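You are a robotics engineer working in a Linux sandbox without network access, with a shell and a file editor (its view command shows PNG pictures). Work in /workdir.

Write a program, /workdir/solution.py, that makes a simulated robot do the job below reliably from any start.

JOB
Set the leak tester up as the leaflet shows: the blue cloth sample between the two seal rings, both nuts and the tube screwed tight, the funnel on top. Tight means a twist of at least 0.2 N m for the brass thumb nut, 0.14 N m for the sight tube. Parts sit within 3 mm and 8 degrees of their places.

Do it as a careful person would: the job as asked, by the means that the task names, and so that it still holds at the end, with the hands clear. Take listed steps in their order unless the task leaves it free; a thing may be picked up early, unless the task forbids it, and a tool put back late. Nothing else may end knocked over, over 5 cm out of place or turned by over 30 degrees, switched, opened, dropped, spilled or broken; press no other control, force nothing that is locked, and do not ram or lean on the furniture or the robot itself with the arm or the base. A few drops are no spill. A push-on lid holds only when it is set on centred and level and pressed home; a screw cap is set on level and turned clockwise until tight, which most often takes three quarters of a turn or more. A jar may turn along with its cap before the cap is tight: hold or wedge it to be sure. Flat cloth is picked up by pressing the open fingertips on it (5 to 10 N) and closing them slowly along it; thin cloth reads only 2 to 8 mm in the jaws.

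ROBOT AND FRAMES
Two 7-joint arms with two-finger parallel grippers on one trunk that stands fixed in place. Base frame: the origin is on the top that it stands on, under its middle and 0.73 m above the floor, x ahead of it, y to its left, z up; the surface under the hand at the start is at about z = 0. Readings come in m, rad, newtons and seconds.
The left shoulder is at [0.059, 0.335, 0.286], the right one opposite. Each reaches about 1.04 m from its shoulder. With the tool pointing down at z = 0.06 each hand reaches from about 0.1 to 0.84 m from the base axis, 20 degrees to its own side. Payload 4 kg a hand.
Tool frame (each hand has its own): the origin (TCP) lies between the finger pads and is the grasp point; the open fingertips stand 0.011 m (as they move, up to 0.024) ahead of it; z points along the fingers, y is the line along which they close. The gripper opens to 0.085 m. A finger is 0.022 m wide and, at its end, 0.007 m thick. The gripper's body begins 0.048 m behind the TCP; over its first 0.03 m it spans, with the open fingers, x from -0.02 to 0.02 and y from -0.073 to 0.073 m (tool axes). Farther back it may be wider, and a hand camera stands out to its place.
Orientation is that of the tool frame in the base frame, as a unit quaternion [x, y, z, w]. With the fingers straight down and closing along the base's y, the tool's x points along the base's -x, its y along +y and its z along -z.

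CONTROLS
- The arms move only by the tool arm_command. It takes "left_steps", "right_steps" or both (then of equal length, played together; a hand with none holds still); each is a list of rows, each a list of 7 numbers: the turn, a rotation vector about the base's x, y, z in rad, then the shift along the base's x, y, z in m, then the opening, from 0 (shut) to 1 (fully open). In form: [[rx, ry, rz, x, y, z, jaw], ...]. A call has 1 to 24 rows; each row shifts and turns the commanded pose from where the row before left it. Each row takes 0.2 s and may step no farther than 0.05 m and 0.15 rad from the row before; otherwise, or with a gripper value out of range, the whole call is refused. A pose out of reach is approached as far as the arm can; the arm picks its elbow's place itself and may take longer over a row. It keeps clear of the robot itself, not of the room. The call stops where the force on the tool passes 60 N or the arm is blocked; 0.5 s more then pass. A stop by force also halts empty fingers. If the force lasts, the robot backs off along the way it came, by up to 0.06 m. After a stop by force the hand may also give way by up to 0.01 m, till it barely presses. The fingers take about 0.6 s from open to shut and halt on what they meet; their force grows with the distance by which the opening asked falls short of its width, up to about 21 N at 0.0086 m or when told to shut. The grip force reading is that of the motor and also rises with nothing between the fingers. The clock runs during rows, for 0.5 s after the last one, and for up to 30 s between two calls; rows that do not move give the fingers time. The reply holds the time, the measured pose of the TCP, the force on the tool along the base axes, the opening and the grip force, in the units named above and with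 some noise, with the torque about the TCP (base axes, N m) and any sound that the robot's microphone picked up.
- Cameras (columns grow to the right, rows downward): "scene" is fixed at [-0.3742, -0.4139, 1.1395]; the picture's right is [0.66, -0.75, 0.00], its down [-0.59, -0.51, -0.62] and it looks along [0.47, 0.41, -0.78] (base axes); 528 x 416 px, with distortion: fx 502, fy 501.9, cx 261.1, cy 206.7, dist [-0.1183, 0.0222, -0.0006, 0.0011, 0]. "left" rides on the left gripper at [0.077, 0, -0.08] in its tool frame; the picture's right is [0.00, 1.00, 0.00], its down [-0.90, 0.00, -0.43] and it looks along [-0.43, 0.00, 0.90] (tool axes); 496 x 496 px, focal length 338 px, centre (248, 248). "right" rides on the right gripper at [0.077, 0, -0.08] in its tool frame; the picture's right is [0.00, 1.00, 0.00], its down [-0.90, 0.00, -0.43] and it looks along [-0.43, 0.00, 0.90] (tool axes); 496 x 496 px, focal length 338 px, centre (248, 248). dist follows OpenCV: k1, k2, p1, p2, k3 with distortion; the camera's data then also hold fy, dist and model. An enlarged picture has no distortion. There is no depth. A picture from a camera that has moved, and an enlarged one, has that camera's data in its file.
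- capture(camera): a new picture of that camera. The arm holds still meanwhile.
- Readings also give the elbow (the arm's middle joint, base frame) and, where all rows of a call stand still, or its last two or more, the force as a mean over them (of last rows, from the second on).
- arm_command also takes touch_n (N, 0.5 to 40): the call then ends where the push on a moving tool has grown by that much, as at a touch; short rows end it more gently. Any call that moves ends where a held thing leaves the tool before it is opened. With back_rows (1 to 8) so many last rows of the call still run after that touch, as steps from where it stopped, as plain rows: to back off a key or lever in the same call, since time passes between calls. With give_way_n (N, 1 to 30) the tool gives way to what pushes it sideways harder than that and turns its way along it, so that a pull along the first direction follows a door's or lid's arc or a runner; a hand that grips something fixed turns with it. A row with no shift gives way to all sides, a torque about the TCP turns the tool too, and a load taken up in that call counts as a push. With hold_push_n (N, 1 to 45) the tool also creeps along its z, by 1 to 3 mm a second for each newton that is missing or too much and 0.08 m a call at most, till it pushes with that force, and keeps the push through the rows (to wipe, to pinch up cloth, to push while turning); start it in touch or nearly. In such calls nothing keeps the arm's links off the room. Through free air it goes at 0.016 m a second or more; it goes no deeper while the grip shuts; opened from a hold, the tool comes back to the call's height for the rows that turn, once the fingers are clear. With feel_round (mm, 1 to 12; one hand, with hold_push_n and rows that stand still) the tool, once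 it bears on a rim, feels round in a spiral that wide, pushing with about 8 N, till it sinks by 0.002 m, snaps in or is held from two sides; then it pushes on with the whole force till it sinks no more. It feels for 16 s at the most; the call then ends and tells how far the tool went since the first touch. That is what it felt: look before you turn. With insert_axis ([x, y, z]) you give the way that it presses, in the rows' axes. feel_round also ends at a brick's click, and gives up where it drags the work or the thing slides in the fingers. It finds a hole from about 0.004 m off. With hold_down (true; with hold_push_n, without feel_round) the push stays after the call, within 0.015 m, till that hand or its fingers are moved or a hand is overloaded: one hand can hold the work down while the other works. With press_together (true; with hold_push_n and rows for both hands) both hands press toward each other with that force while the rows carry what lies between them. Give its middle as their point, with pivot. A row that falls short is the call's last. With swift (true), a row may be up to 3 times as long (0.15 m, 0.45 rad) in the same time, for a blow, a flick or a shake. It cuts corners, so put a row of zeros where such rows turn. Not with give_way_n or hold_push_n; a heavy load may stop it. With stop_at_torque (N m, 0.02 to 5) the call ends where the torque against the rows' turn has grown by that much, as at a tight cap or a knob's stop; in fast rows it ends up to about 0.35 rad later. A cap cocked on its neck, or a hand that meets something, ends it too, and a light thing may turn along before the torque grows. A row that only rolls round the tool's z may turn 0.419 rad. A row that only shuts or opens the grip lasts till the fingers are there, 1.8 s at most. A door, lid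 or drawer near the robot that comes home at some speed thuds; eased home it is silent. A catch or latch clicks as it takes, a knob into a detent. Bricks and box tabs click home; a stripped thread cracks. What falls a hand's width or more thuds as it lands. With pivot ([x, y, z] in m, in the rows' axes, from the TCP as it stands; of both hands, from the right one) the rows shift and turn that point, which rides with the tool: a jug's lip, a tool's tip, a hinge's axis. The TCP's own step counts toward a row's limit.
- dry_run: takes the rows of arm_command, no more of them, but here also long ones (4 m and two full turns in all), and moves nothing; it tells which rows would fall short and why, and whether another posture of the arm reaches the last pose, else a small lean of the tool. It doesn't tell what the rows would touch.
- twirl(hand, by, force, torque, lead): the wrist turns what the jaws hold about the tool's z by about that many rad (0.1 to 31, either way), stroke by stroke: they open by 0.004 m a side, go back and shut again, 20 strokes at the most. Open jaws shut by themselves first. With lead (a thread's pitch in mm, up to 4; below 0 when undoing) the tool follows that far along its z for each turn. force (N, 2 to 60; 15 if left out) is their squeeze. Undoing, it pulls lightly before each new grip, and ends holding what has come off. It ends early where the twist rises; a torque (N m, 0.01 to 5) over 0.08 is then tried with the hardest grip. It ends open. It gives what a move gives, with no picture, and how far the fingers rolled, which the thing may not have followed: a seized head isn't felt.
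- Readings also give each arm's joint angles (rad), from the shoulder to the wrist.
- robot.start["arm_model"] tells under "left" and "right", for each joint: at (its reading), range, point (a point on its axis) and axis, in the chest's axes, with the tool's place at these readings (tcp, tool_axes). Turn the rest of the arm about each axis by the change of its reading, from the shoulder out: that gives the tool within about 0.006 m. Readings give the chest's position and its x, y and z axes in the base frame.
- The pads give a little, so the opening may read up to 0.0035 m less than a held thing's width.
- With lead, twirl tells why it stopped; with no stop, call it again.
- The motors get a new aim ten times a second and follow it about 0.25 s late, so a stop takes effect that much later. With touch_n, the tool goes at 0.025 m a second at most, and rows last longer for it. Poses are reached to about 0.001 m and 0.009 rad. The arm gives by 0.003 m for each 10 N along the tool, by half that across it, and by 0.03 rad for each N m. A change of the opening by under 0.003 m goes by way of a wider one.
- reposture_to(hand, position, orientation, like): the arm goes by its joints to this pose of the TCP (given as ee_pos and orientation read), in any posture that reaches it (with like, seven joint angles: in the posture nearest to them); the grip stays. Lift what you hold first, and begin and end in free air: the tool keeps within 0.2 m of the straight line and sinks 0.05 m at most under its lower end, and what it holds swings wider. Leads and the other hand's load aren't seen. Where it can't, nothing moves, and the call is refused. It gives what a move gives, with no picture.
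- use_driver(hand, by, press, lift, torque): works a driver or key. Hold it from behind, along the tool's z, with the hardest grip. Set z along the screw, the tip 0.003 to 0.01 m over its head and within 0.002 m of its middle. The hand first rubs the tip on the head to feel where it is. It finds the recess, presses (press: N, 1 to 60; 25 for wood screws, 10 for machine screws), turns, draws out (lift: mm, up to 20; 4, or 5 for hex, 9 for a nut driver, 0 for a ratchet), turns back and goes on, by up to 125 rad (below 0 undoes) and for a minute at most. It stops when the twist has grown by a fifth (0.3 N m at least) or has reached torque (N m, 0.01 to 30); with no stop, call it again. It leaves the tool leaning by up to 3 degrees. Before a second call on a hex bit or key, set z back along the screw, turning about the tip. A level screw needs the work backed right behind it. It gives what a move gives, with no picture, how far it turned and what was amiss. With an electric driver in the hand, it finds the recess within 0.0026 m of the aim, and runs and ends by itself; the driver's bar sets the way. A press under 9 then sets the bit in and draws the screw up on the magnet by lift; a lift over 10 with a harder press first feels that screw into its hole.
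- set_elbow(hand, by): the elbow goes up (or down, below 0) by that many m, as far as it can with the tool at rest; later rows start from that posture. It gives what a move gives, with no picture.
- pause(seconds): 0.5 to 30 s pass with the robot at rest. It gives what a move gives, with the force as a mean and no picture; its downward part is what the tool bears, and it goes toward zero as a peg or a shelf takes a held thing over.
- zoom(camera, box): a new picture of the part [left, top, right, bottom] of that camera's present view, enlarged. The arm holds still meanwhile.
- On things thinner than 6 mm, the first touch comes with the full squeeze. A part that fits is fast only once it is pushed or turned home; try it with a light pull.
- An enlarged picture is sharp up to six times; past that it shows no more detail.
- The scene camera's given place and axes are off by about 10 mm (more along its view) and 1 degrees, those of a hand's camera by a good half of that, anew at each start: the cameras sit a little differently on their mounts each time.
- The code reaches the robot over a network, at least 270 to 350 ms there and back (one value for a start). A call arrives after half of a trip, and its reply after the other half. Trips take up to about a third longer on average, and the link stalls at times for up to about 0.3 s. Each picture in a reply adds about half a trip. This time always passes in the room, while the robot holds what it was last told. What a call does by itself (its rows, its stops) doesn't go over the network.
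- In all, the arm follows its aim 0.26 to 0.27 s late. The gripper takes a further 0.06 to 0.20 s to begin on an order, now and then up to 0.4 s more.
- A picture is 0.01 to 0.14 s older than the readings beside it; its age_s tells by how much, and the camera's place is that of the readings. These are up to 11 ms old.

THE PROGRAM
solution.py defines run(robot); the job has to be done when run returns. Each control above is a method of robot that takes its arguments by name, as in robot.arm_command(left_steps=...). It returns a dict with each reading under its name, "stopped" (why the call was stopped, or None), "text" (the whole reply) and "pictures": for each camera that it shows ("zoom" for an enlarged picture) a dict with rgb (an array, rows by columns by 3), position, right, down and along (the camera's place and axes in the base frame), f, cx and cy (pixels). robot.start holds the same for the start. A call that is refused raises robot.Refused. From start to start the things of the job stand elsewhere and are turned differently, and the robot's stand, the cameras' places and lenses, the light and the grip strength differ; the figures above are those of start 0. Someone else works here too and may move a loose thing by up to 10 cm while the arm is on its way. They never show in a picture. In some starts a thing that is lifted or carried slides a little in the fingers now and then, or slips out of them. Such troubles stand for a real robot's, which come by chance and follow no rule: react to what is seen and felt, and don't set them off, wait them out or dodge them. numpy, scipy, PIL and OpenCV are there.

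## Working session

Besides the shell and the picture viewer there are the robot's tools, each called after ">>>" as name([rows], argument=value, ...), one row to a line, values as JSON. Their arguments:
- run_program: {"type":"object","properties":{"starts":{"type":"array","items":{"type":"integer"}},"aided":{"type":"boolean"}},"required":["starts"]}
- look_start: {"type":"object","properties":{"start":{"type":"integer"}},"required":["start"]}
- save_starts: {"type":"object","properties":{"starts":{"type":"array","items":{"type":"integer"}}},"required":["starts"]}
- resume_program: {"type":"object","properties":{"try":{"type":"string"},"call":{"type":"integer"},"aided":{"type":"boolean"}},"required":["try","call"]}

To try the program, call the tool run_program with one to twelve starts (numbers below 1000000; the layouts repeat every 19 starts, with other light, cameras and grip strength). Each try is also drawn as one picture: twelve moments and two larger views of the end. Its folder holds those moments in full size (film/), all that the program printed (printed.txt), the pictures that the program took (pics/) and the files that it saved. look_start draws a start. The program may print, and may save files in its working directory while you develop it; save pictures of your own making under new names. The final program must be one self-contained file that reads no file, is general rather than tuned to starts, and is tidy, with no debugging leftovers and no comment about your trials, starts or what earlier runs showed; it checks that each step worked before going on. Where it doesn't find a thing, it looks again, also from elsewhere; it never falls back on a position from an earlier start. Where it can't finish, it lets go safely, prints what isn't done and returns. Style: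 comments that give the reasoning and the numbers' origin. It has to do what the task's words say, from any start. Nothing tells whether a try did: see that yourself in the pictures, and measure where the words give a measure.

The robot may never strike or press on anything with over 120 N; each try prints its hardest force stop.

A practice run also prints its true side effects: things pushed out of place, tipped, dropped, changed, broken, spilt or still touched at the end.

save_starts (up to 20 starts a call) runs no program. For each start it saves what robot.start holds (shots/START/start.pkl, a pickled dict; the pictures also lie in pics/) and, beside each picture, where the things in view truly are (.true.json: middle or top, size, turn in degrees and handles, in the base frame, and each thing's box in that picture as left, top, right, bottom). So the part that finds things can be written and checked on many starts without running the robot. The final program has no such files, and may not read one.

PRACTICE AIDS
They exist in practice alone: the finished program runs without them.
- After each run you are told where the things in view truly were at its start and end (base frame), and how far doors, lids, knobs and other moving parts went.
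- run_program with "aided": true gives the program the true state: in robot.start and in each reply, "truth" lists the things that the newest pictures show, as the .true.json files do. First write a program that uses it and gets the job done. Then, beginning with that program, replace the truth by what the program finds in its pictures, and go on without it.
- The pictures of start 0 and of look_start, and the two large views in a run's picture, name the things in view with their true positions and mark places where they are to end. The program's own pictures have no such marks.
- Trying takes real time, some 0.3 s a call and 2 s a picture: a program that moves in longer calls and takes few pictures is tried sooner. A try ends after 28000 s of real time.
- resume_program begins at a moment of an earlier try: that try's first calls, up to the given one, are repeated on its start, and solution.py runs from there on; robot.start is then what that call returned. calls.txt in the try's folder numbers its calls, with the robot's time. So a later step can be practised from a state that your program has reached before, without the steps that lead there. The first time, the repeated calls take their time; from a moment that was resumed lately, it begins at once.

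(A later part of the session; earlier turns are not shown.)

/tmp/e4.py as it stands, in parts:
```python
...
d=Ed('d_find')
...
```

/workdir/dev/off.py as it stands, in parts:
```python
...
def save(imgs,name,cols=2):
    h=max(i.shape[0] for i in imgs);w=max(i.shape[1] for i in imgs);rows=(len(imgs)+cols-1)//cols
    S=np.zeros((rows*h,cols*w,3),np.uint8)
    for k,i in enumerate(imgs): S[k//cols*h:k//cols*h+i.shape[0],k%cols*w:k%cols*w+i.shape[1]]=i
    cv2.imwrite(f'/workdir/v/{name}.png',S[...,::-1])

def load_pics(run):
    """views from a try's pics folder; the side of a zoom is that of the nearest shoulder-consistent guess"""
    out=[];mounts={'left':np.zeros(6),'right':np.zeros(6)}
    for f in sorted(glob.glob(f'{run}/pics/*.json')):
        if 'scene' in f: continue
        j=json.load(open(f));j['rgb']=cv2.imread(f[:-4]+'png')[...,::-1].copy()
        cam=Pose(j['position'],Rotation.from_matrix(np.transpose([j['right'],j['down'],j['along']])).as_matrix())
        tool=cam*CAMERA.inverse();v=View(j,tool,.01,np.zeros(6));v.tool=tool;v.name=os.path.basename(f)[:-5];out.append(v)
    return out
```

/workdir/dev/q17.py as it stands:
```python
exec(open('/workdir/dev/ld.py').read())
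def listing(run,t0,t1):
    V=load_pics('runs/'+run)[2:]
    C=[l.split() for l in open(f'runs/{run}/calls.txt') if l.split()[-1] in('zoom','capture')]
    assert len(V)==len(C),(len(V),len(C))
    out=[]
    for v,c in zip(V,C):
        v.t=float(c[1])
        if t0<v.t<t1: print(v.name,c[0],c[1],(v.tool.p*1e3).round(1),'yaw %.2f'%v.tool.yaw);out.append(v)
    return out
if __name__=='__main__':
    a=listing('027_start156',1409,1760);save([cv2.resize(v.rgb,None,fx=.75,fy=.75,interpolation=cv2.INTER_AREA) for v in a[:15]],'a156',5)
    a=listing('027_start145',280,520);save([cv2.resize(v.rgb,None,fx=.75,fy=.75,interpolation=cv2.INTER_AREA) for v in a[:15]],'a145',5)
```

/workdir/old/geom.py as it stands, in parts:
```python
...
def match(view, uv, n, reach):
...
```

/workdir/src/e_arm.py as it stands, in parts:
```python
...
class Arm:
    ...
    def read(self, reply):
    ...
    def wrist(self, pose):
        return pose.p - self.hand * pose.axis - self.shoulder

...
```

View /workdir/v/a156.png

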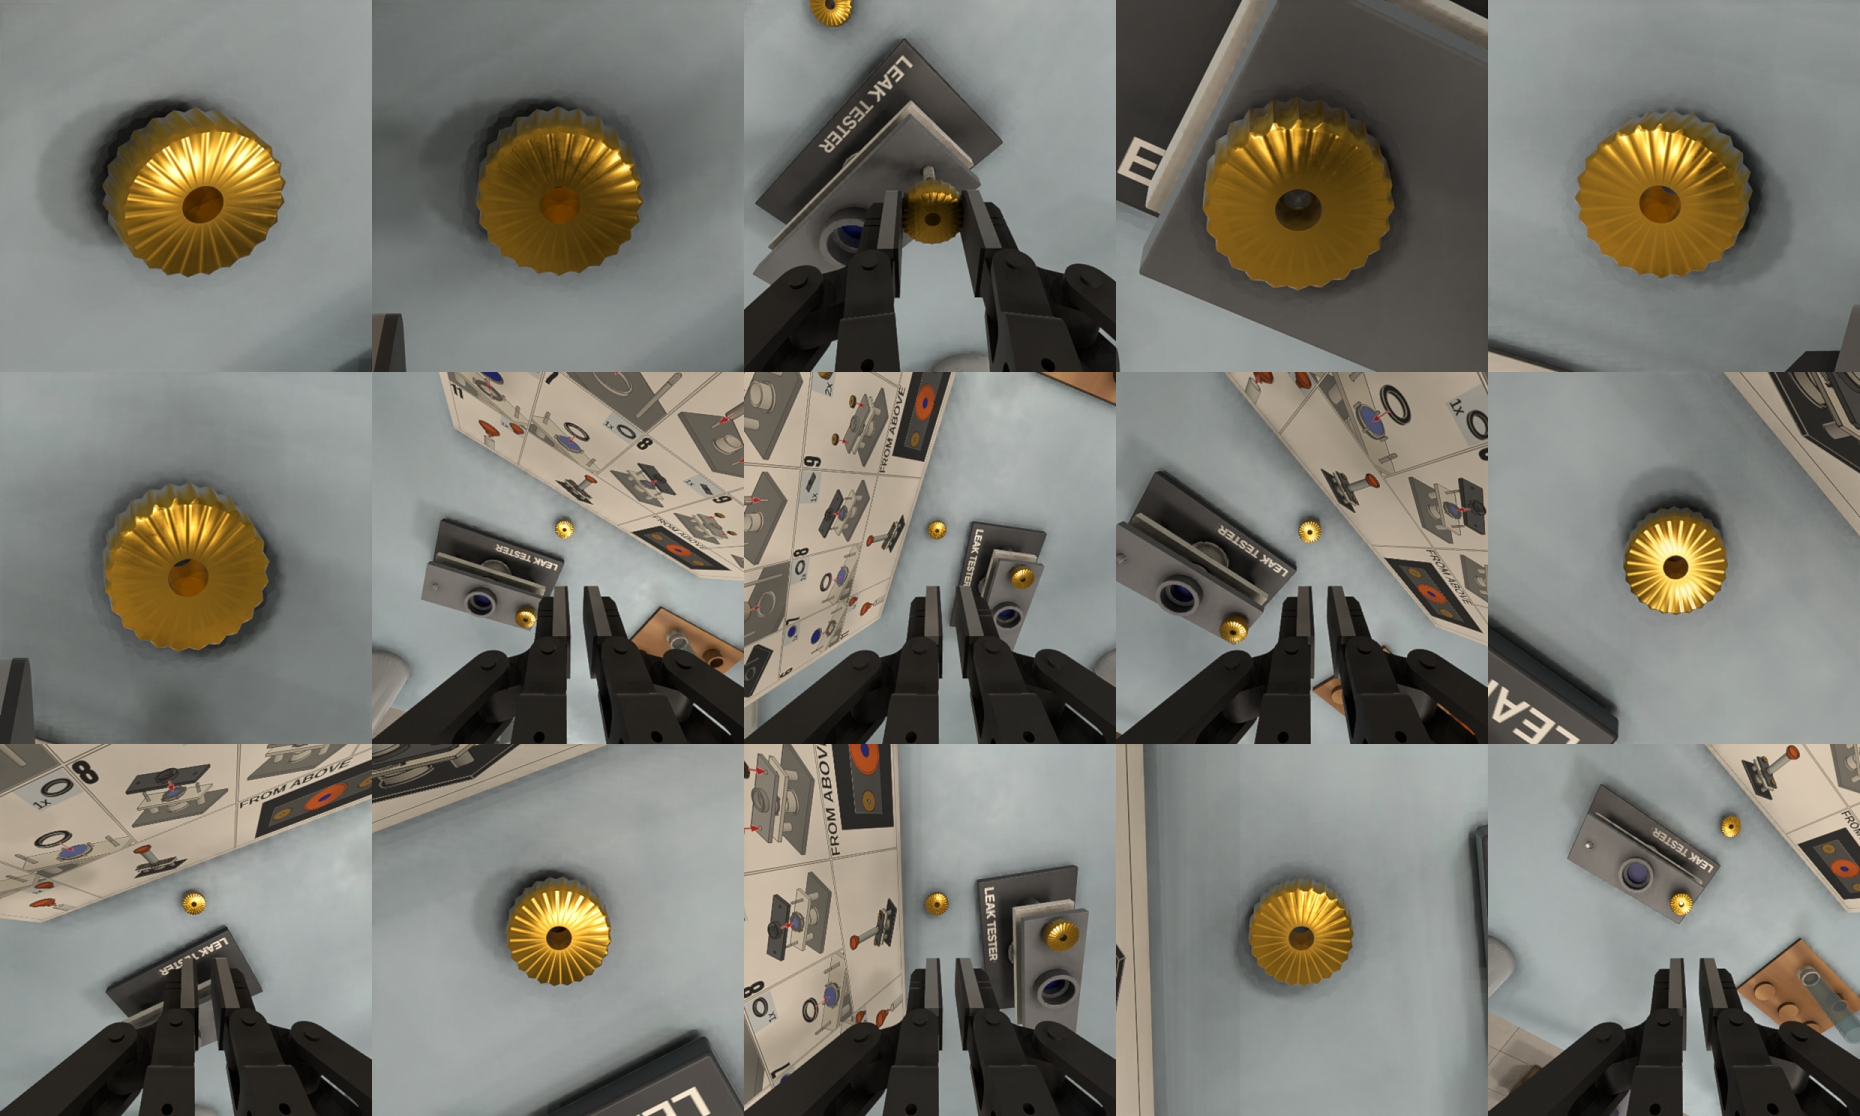

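View /workdir/v/a145.png

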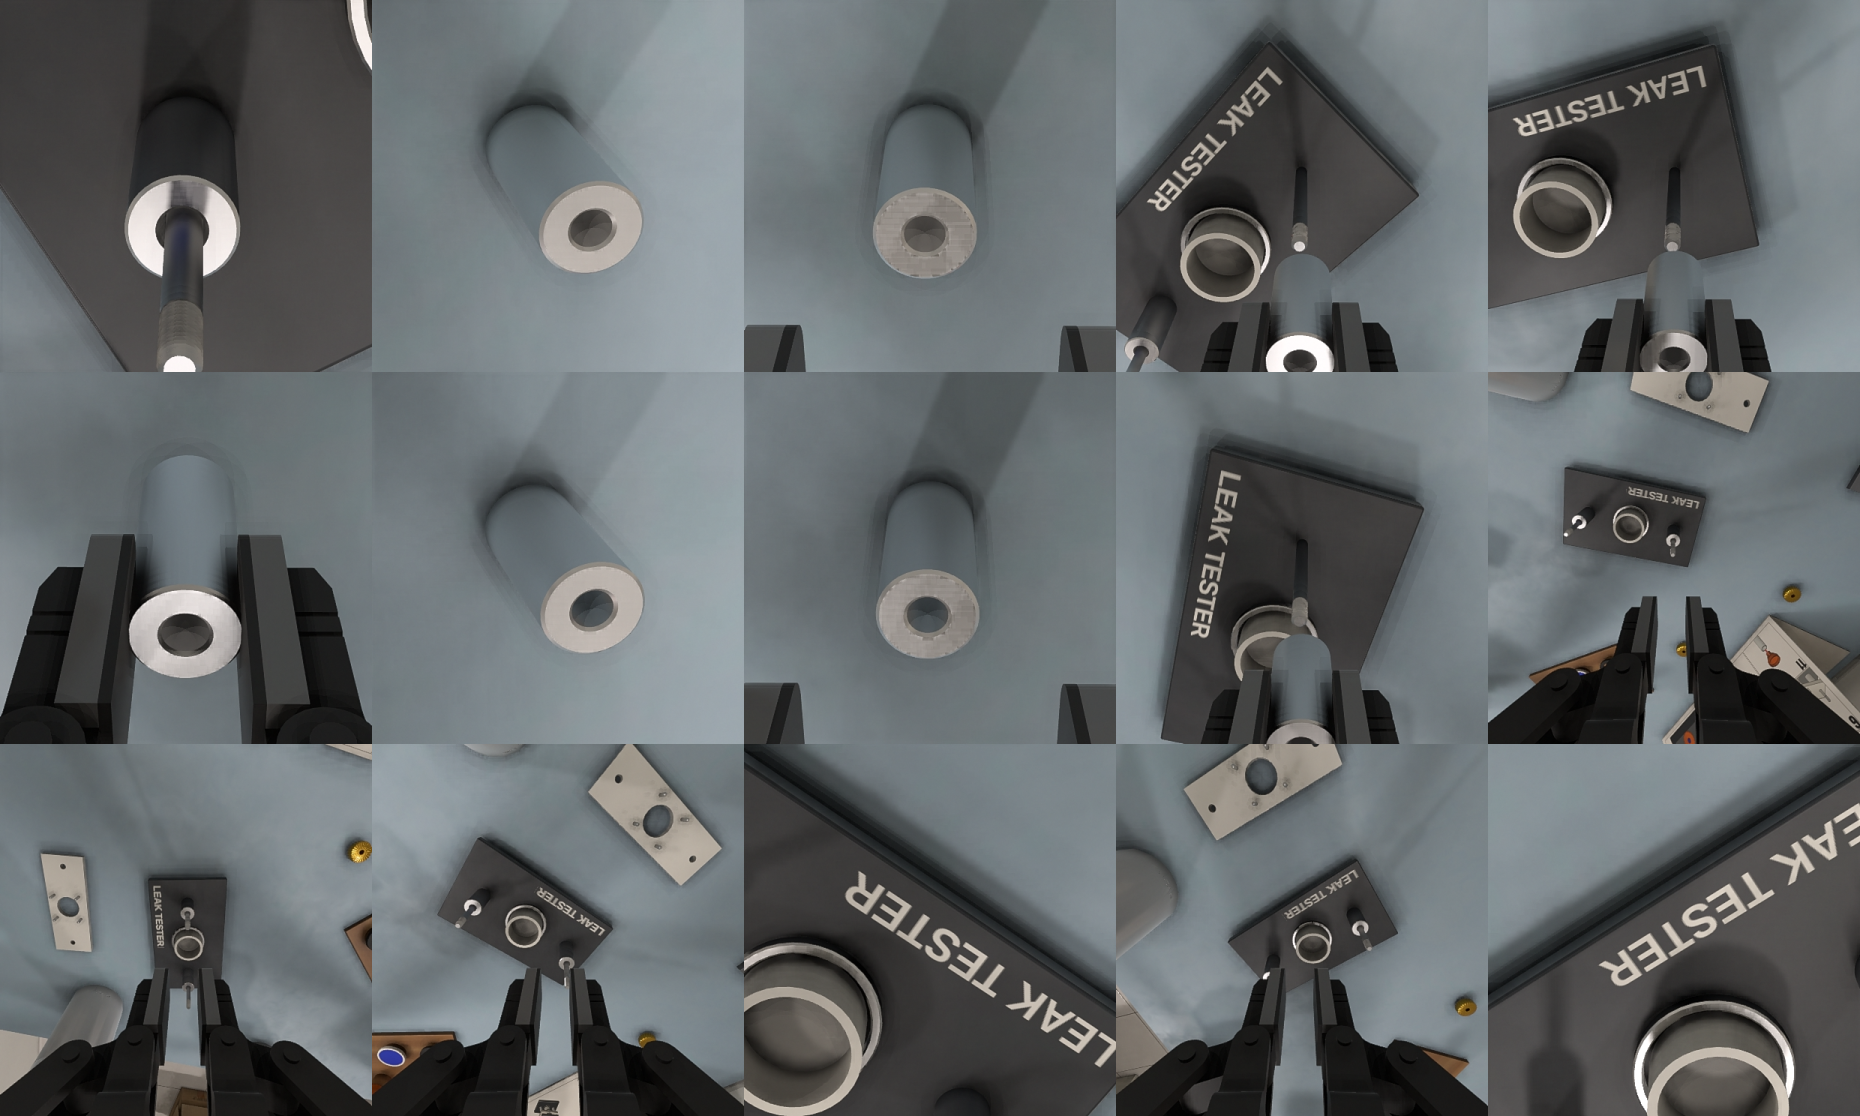

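```bash
cd /workdir && sed -i "s/for f in sorted(glob.glob(f'{run}\/pics\/\*.json')):/for f in sorted(glob.glob(f'{run}\/pics\/*.json'),key=lambda f:int(os.path.basename(f).split('_')[0])):/" dev/off.py && cat > dev/q18.py <<'E'
__name__='x';exec(open('/workdir/dev/q17.py').read())
a=listing('027_start156',1415,1592);b=listing('027_start154',1300,1560)
save([cv2.resize(v.rgb,None,fx=.75,fy=.75,interpolation=cv2.INTER_AREA) for v in a[:15]],'a156',4)
save([cv2.resize(v.rgb,None,fx=.75,fy=.75,interpolation=cv2.INTER_AREA) for v in b[-12:]],'a154',4)
E
OMP_NUM_THREADS=1 python3 dev/q18.py; grep -a -h -o -E "sight tube (left|right) cost.*" runs/0{14,16,18,19,20,21,24,25}_*/printed.txt | sed -E 's/  +/ /g' | grep -a -o -E "hold.*" | cut -c1-210
```

```text
598_zoom 536 1419.2 [453.3 -59.9 210.2] yaw -0.79
601_zoom 539 1422.6 [ 405.6 -109.   191.5] yaw -0.78
616_zoom 554 1448.0 [371.4 225.3 248.2] yaw -0.38
637_zoom 574 1487.0 [370.7 225.  248.1] yaw 0.14
640_left 577 1491.8 [407.3 250.  279.9] yaw 0.57
643_left 580 1497.7 [385.1 181.7 280.2] yaw -1.23
668_zoom 604 1549.8 [369.7 225.2 248.9] yaw -0.84
672_zoom 608 1557.1 [405.5 399.8 168. ] yaw -0.00
680_zoom 616 1572.6 [361.8 329.5 203.6] yaw 0.18
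683_zoom 619 1576.0 [349.9 398.2 183.1] yaw 0.18
688_left 624 1583.6 [369.6 440.  279.9] yaw 1.12
691_left 627 1589.6 [385.7 369.5 279.5] yaw -0.67
592_zoom 533 1347.8 [259.4 150.1 246.9] yaw -0.25
609_zoom 549 1372.3 [375.   76.7 172.4] yaw -0.53
617_zoom 557 1386.6 [329.8  23.7 203.5] yaw -0.69
620_zoom 560 1389.9 [375.9  77.5 182.2] yaw -0.70
636_zoom 576 1413.8 [258.6 152.1 249.4] yaw -1.29
```

View /workdir/v/a156.png

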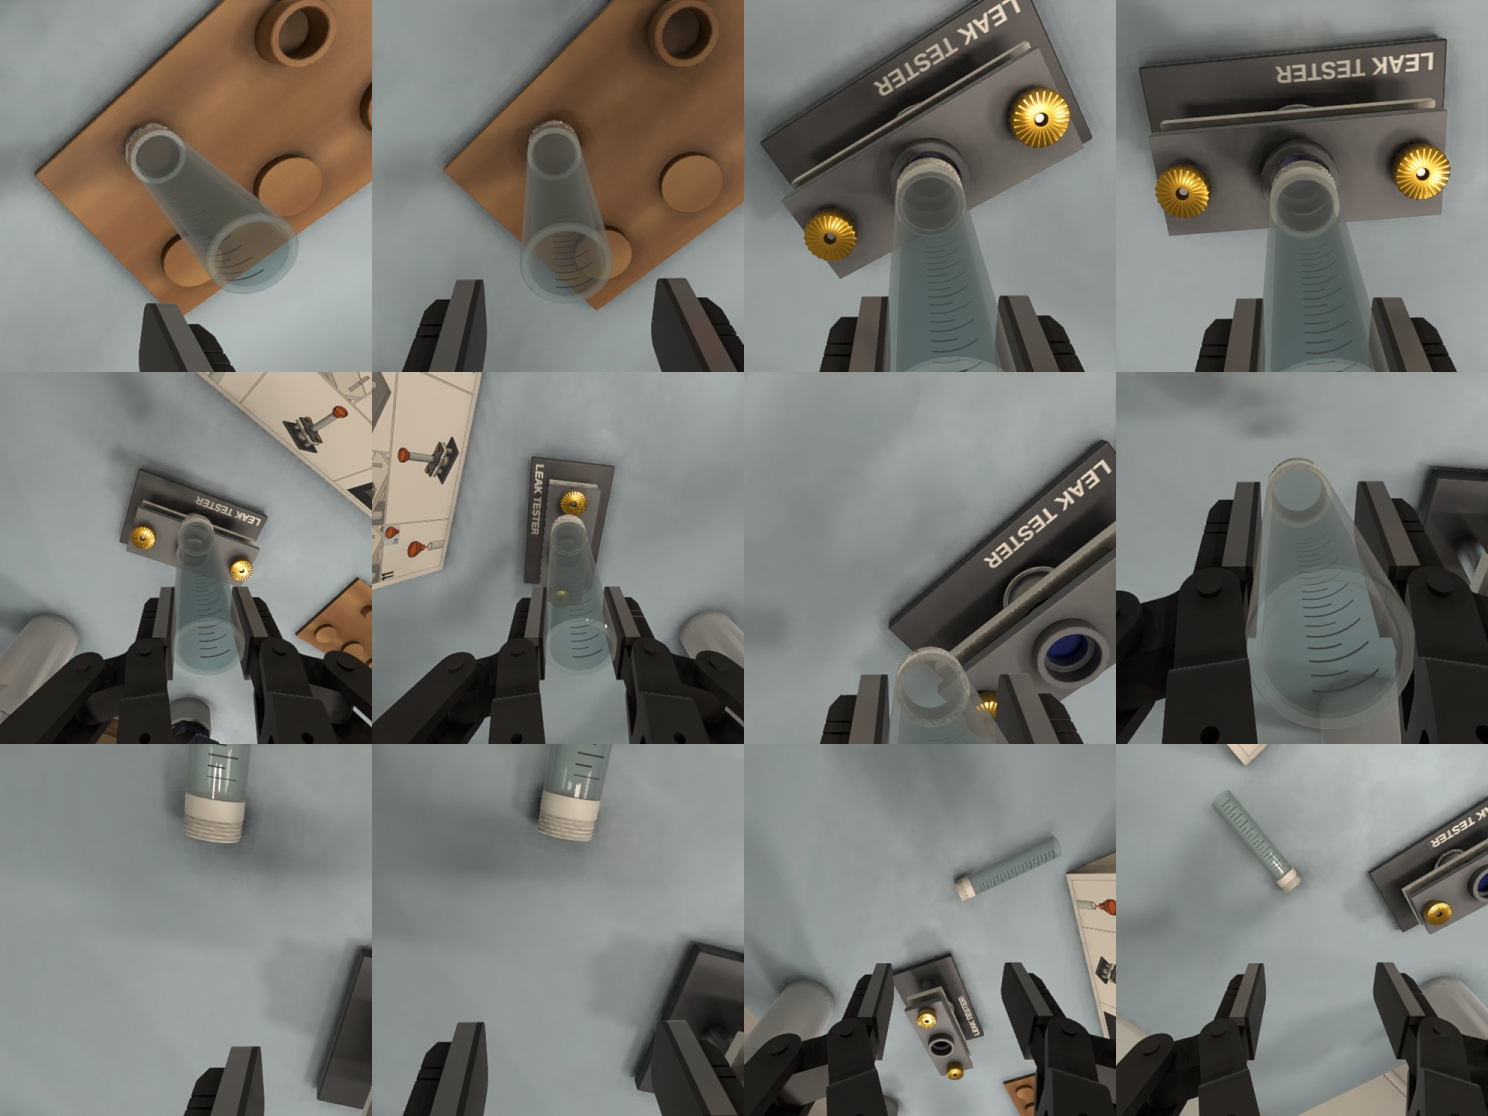

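```bash
cd /workdir && cat > dev/q19.py <<'E'
import re,glob,collections,numpy as np
D=collections.defaultdict(list)
for f in sorted(glob.glob('runs/0[12]*/printed.txt')):
    if int(f[5:8])<13: continue
    for l in open(f,errors='ignore'):
        m=re.match(r'\d+ ([a-z ]+?) (left|right)\s+cost',l)
        if not m or 'tester' not in l: continue
        l2=l[l.index('tester')-80:]
        P=[float(x) for x in re.findall(r'press (-?[\d.]+)',l[l.index('tester'):])]
        if not P: continue
        D[m[1]].append(P)
        if m[1]=='sight tube': print(f[5:-12],re.sub(r'\s+',' ',re.sub(r'the twist at the wrist[a-z ]*','TIGHT',l[l.index('found'):]))[:330])
for n,v in D.items():
    print(n,len(v),'last',dict(sorted(collections.Counter(round(p[-1]) for p in v).items())),'first of several',sorted(round(p[0],1) for p in v if len(p)>1))
E
python3 dev/q19.py
```

```text
013_start38 found [ 0.7 -0.3 0. ] z 8.0 [0. 0. 1.] 0.76 | gap 29.7 [ 0. -0.7 -0.3] [0.1 0.6 0.4] | gripped [-0.3 0. -0. ] 0.61 | hold [-0.2 -0.2 -0. ] -0.0 0.69 slid [-0.3 -0.2 -0.3] -0.0 0.69 | tester [-0.8 -0.1] -0.002 0.67 | press 93.4 [-1.2 1.1 3.3] | sight tube: the sight tube stops -5 mm above its place 
013_start45 found [-0.2 0.7 0. ] z 0.0 [-0. 0. 1.] 0.63 | gap 29.9 [-0.4 0. -0.2] [ 0. -0.2 0. ] | gripped [0.3 0. 0. ] 0.65 | hold [-0.3 -0. 0.1] 0.0 0.69 slid [-0.2 -0. 0.5] 0.0 0.69 | tester [-0.5 0.4] 0.005 0.55 | press 98.4 [-0.2 -0.3 3.6] | STOP stopped in row 3 (right hand): the torque grew by the amount asked; the commanded pose is 
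013_start47 found [-0.5 -0.3 0. ] z 0.0 [ 0. -0. 1.] 0.68 | gap 30.1 [ 0.1 -0.8 -0.2] [0.6 0.1 0.4] | gripped [-0.4 -0. 0. ] 0.49 | hold [-0.2 0.3 -0.1] 0.01 0.59 slid [-0.5 0.3 -0.4] 0.02 0.61 | tester [-0.7 -0.8] 0.004 0.47 | tester [-0.6 0.6] -0.006 0.65 | press 93.8 [-4.9 1. 3.6] | sight tube: the sight tube stops -4 mm above its place 
013_start51 found [ 0. -0.3 0. ] z 8.0 [ 0. -0. 1.] 0.71 | gap 30.0 [ 0.1 -0.4 0.3] [0.7 0. 1.6] | gripped [-0.6 -0. 0. ] 0.64 | hold [-0.5 0.1 0. ] 0.0 0.74 slid [-0.6 0.1 0. ] 0.0 0.73 | tester [-0.4 -0.1] -0.001 0.62 | press 98.2 [-0.4 -0.4 3.8] | STOP stopped in row 7 (left hand): the torque grew by the amount asked; the commanded pose 
014_start41 found [0.4 0.4 0. ] z 8.0 [ 0. -0. 1.] 0.73 | gap 30.0 [-0.3 0.6 0. ] [ 0. -0.5 0.8] | hold [-0.5 -0.4 0. ] 0.72 | tester [ 0.2 -0. ] 0.000 0.62 | press 98.7 [0.5 1.8 2.9] | press 93.7 [-2.7 1.7 3.6] | twirl 88.6/88.5 15.9 6 | twirl 87.9/87.7 TIGHT2.6 3 | seated [-0. -0.4] 0.77 | 
014_start43 found [0.4 0.5 0. ] z 0.0 [ 0. -0. 1.] 0.71 | gap 29.1 [-0.4 -0. -0.3] [0. 0.4 0.7] | hold [-0.9 0.1 0.1] 0.73 | tester [0.3 0. ] -0.001 0.63 | press 93.8 [-0.8 1.5 4.2] | twirl 90.6/88.5 15.9 6 | twirl 89.9/87.8 TIGHT2.5 3 | seated [-0.1 0.3] 0.89 | 
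014_start46 found [ 0.6 0.3 -1.3] z 6.7 [-0. -0. 1.] 0.79 | gap 29.8 [ 0. 1.1 -0.8] [0.1 0.4 0. ] | hold [-0.2 -0.6 0.1] 0.65 | tester [0.1 0.6] -0.002 0.65 | press 92.6 [-3. 1.1 6.5] | twirl 87.9/88.3 16.8 6 | twirl 87.4/87.7 TIGHT1.7 3 | seated [-0.3 -0.2] 0.89 | 
014_start48 found [0.1 0.7 0. ] z 0.0 [-0. -0. 1.] 0.75 | gap 29.8 [ 0.5 0.1 -0.2] [0.2 0.1 0. ] | hold [-0. -0.1 0. ] 0.64 | tester [0.7 0.1] 0.005 0.68 | press 93.7 [-0.9 -3.5 4.4] | twirl 90.1/88.6 15.7 6 | twirl 90.0/87.6 TIGHT3.0 4 | seated [-0.5 0.2] 0.86 | 
014_start52 found [-0. -0.2 0. ] z 8.0 [ 0. -0. 1.] 0.76 | gap 30.1 [-0.2 -0.3 -0.1] [-0.2 0.2 0.2] | hold [-0. 0.3 0. ] 0.68 | tester [0.7 0.3] 0.004 0.59 | press 93.5 [1.3 1.2 2.8] | twirl 88.8/88.3 16.6 6 | twirl 88.9/87.7 TIGHT2.0 3 | seated [0. 0.3] 0.86 | 
014_start61 found [ 0.2 -0.2 0. ] z 8.0 [ 0. -0. 1.] 0.82 | gap 29.0 [-0.5 -0.2 0.4] [ 0.1 -0.2 0.3] | hold [-0.2 0.1 0. ] 0.74 | tester [-0.8 -0.3] -0.004 0.67 | press 93.9 [0.9 2.6 3.7] | twirl 89.5/88.3 16.6 6 | twirl 89.4/87.7 TIGHT2.1 3 | seated [0.3 0.7] 0.85 | 
016_start0 found [0.1 0.6 0. ] z 8.0 [ 0. -0. 1.] 0.75 | gap 29.8 [ 0.2 -0.2 0.4] [-0.1 0.2 -0.3] | hold [-0.2 -0. 0.1] 0.73 | tester [ 0.4 -0.1] -0.003 0.54 | press 98.6 [ 0.4 -0.1 2.8] | press 98.3 [-0.1 1.4 3.1] | press 96.3 [ 0.4 -0.9 4.2] | sight tube: the sight tube stops 3 mm above its place 
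016_start14 found [0.1 0. 0. ] z 8.0 [ 0. -0. 1.] 0.72 | gap 30.0 [ 0.8 -0.2 0.1] [0.5 0.8 0.2] | hold [-0.9 -0.3 0. ] 0.69 | tester [-0.9 0.2] 0.000 0.69 | press 99.1 [-0.8 -0.6 2.6] | press 93.6 [ 2.4 -0.3 4.7] | twirl 89.4/88.6 15.7 6 | twirl 88.1/87.8 TIGHT2.5 3 | seated [0.3 0.3] 0.87 | 
016_start18 found [-0.2 -0.2 0. ] z 8.0 [ 0. -0. 1.] 0.77 | gap 29.5 [ 0.4 -0.1 -0.3] [0.7 0.7 0.5] | hold [-0.4 -0.2 0.1] 0.7 | tester [ 0.5 -0.2] 0.006 0.43 | DRY right right hand would fall short: row 12 (row 12: joint 6, 7 at its end (1 is at the shoulder); short by 0.006 m and 0.105 rad; another posture of the arm reaches the last pose
018_start1 found [1. 0.4 0. ] z 0.0 [-0. -0. 1.] 0.72 | gap 29.4 [ 0.2 -1.1 -0.3] [-0.2 0.2 1.2] | hold [-0.3 0.4 0.1] 0.64 | tester [-0.4 -0.2] -0.001 0.63 | press 93.6 [-1.3 -2.4 2.8] | twirl 89.1/88.7 15.4 6 | twirl 88.2/87.8 TIGHT3.0 3 | seated [-0.1 0.2] 0.85 | 
018_start12 found [ 0.3 -0.1 0. ] z 8.0 [ 0. -0. 1.] 0.79 | gap 29.5 [-0.6 -0.2 -0.1] [-0.1 0.6 0.4] | hold [ 1. 0.2 -0.1] 0.65 | tester [0.1 0.3] -0.001 0.63 | press 95.0 [0.5 0.2 2.6] | twirl 90.4/88.6 15.7 6 | twirl 89.5/87.8 TIGHT2.5 3 | seated [ 0.5 -0.9] 0.84 | 
018_start3 found [-0.3 -0. 0. ] z 8.0 [ 0. -0. 1.] 0.71 | gap 29.5 [0.2 0.9 0.2] [ 0.4 0.1 -0.2] | hold [-0.1 -0.3 0. ] 0.64 | tester [-0.5 -0.6] -0.004 0.65 | press 97.9 [ 0.7 -0.1 4. ] | press 98.0 [-0.5 1.5 3.2] | STOP stopped in row 2 (right hand): it sank and bears again, or is held from two sides; the commanded pos | press 92.7 [-1. 
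018_start5 found [0.5 1.4 0. ] z 0.0 [ 0. -0. 1.] 0.72 | gap 29.2 [-0.7 0. 0.2] [ 0. -1.4 0.9] | hold [-0.4 -0. 0. ] 0.75 | tester [-0.4 0. ] 0.002 0.64 | press 98.3 [-0.5 -0.1 3.6] | press 93.9 [-1.7 -1.4 3.7] | twirl 91.1/88.8 15.2 6 | twirl 90.0/87.7 TIGHT3.4 4 | seated [-0.5 0.4] 0.84 | 
020_start116 found [-0.3 0.1 -0.7] z 7.3 [-0. 0. 1.] 0.71 | gap 29.1 [-0.8 0.8 -0.1] [0.5 0.4 0.6] | hold [-0.2 -0.4 -0.1] 0.66 | tester [0.6 0.5] -0.000 0.71 | press 97.5 [0.3 0.2 3.7] | press 97.4 [-1.2 -0.5 4.6] | press 96.4 [ 0.2 -1.1 5.2] | sight tube: the sight tube stops 3 mm above its place 
020_start120 found [0.2 0.4 0. ] z 0.0 [-0. -0. 1.] 0.67 | gap 30.3 [-0.8 -0.9 -0.3] [0.3 0.6 0.9] | hold [-0.2 0.5 0. ] 0.71 | tester [0.1 0.2] -0.002 0.6 | press 98.2 [-0.1 0.4 3.2] | press 93.6 [ 0.2 -0.5 3.9] | twirl 90.1/89.5 13.0 6 | twirl 89.4/87.8 TIGHT5.2 5 | seated [-1. -0.1] 0.87 | 
020_start123 found [-0.7 0.1 0. ] z 0.0 [ 0. -0. 1.] 0.69 | gap 29.9 [-0. -0.5 -0.2] [-0.7 0.1 0.8] | hold [-0.5 0.4 0.1] 0.62 | tester [-0.1 0.8] 0.001 0.6 | press 99.3 [ 0.5 -0.5 3.9] | press 99.2 [-2.5 0.4 3. ] | STOP stopped in row 2 (right hand): it sank and bears again, or is held from two sides; the commanded pos | press 93.3 [ 0. -1.
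020_start125 found [0.4 0.1 0. ] z 8.0 [ 0. -0. 1.] 0.78 | gap 29.4 [-0.1 -0. -0.1] [ 0.4 -0.1 0.8] | hold [-0.3 0. -0. ] 0.73 | tester [0.2 0.7] 0.003 0.64 | press 93.7 [ 0.5 -1.2 4.1] | twirl 89.9/89.5 13.0 6 | twirl 88.2/87.7 TIGHT5.4 4 | seated [-0.2 -0.5] 0.91 | 
020_start129 found [ 0.5 -0.3 0. ] z 8.0 [ 0. -0. 1.] 0.69 | gap 28.6 [-0.2 0.1 0.4] [0.2 0.6 0.5] | hold [-0.8 0.1 0. ] 0.72 | tester [-0.7 0.4] 0.002 0.75 | press 93.8 [-0.6 1.3 5.6] | twirl 91.4/89.5 13.0 5 | twirl 88.6/87.7 TIGHT5.4 4 | seated [ 0.2 -0.2] 0.89 | 
020_start130 found [ 0.2 -0.7 0. ] z 8.0 [ 0. -0. 1.] 0.69 | gap 30.1 [ 0.6 -0.4 -0.5] [-0.9 -1.1 1.8] | hold [ 0.6 -0.2 -0.1] 0.67 | tester [-0.9 -0.4] 0.004 0.63 | press 99.4 [-0.2 -0.6 3.5] | press 99.1 [-0.8 1. 4. ] | press 97.7 [0.9 0.7 4. ] | sight tube: the sight tube stops 4 mm above its place 
025_start3 found [0.2 0.9 0. ] z 0.0 [ 0. -0. 1.] 0.72 | gap 29.1 [-0.3 0.3 -0.7] [-0.6 1. 0.4] | hold [-0. 0. 0.] 0.66 | tester [-0.1 0.6] 0.002 0.66 | press 94.1 [ 0.3 -1.1 4.7] | twirl 89.4/89.5 13.0 6 | twirl 88.1/87.7 TIGHT5.4 4 | seated [0.2 0.5] 0.86 | 
drip cup 48 last {14: 3, 15: 25, 16: 19, 17: 1} first of several [17.1]
spacer post 87 last {13: 1, 14: 14, 15: 61, 16: 10, 17: 1} first of several [17.4, 18.9, 82.7, 82.8, 83.0, 83.2, 83.2, 83.4, 83.5, 83.5, 83.6, 83.6, 83.6, 83.6, 83.6, 83.7, 83.7, 83.7, 83.7, 83.7, 83.7, 83.8, 83.8, 83.8, 83.8, 83.9, 83.9, 83.9, 84.0, 84.0, 84.0, 84.2, 84.2, 84.2, 95.9, 96.5, 97.6]
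seal ring 84 last {0: 1, 52: 1, 56: 1, 57: 1, 58: 2, 59: 1, 63: 4, 64: 33, 65: 2, 73: 7, 74: 28, 75: 3} first of several [73.5]
sample hoop 38 last {68: 1, 69: 27, 70: 10} first of several []
socket plate 38 last {0: 4, 79: 19, 80: 13, 81: 1, 84: 1} first of several [81.6, 83.0, 83.1, 83.2, 83.5, 83.6, 83.7, 83.7, 83.8, 83.8, 84.5, 97.8]
thumb nut 63 last {93: 16, 94: 38, 95: 9} first of several [97.0, 97.4, 97.5, 97.5, 97.6, 97.8, 97.9, 98.5, 98.6, 98.6, 98.8, 99.0, 99.1]
sight tube 24 last {93: 4, 94: 14, 95: 1, 96: 2, 98: 3} first of several [97.5, 97.9, 98.2, 98.3, 98.6, 98.7, 99.1, 99.3, 99.4, 99.8]
pinned plate 41 last {0: 1, 1: 1, 55: 28, 56: 9, 60: 1, 61: 1} first of several [83.4, 83.5, 83.5, 83.8, 83.8, 83.8, 84.1, 84.1, 84.2]
funnel 21 last {212: 20, 213: 1} first of several []
```

```bash
cd /workdir && cat > dev/q20.py <<'E'
__name__='x';exec(open('/workdir/dev/q17.py').read())
import io,contextlib
out=[]
for r,names in(('027_start156',('616','637')),('027_start154',('592','636')),('027_start155',None),('027_start153',None)):
    V=load_pics('runs/'+r)
    W=[v for v in V if v.name.split('_')[0] in names] if names else [v for v in V if abs(v.tool.p[2]-.248)<.004 and 'zoom' in v.name][-1:]
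    for v in W: print(r,v.name,v.tool.p*1e3,v.f,v.centre);out.append(v.rgb)
save(out,'t6',3)
E
OMP_NUM_THREADS=1 python3 dev/q20.py; awk '$1>=530 && $1<=612 {printf "%s:%s:%s ", $1,$2,substr($4,1,3)}' runs/027_start154/calls.txt
```

```text
027_start156 616_zoom [371.44 225.28 248.2 ] 649.3 [220.6 320.6]
027_start156 637_zoom [370.67 224.98 248.13] 644.3 [223.7 323.8]
027_start154 592_zoom [259.4  150.13 246.94] 607.0 [261.9 308.6]
027_start154 636_zoom [258.6  152.08 249.43] 613.6 [259.3 312. ]
027_start155 610_zoom [257.14  94.44 250.44] 632.2 [244.7 313.9]
027_start153 481_zoom [172.   104.96 247.22] 659.5 [235.8 318.8]
530:1344.3:arm 531:1344.7:dry 532:1347.5:arm 533:1347.8:zoo 534:1350.3:arm 535:1351.6:arm 536:1353.0:arm 537:1354.3:arm 538:1355.5:arm 539:1356.8:arm 540:1358.0:arm 541:1359.3:arm 542:1360.5:arm 543:1361.7:arm 544:1363.0:arm 545:1366.1:arm 546:1367.8:arm 547:1368.3:dry 548:1372.0:arm 549:1372.3:zoo 550:1375.6:arm 551:1378.2:arm 552:1379.9:arm 553:1381.3:arm 554:1383.4:arm 555:1383.8:dry 556:1386.3:arm 557:1386.6:zoo 558:1387.1:dry 559:1389.6:arm 560:1389.9:zoo 561:1391.5:arm 562:1392.7:arm 563:1395.9:arm 564:1397.1:arm 565:1398.4:arm 566:1399.6:arm 567:1400.8:arm 568:1402.1:arm 569:1403.3:arm 570:1404.6:arm 571:1406.2:arm 572:1407.8:arm 573:1409.6:arm 574:1410.0:dry 575:1413.5:arm 576:1413.8:zoo 577:1416.3:arm 578:1417.8:arm 579:1419.0:arm 580:1420.3:arm 581:1421.5:arm 582:1422.8:arm 583:1424.2:arm 584:1425.5:arm 585:1426.8:arm 586:1428.0:arm 587:1431.0:arm 588:1433.4:arm 589:1435.7:arm 590:1448.7:arm 591:1450.3:arm 592:1514.3:twi 593:1516.0:arm 594:1559.2:twi 595:1561.0:arm 596:1563.0:arm 597:1563.3:zoo 598:1563.9:dry 599:1567.5:arm 600:1567.9:zoo 601:1568.4:dry 602:1570.8:arm 603:1571.1:zoo 604:1572.7:arm 605:1575.8:arm 606:1577.1:arm 607:1578.3:arm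 608:1580.5:arm 609:1582.0:arm 610:1583.9:arm 611:1584.3:dry 612:1588.3:arm 
```

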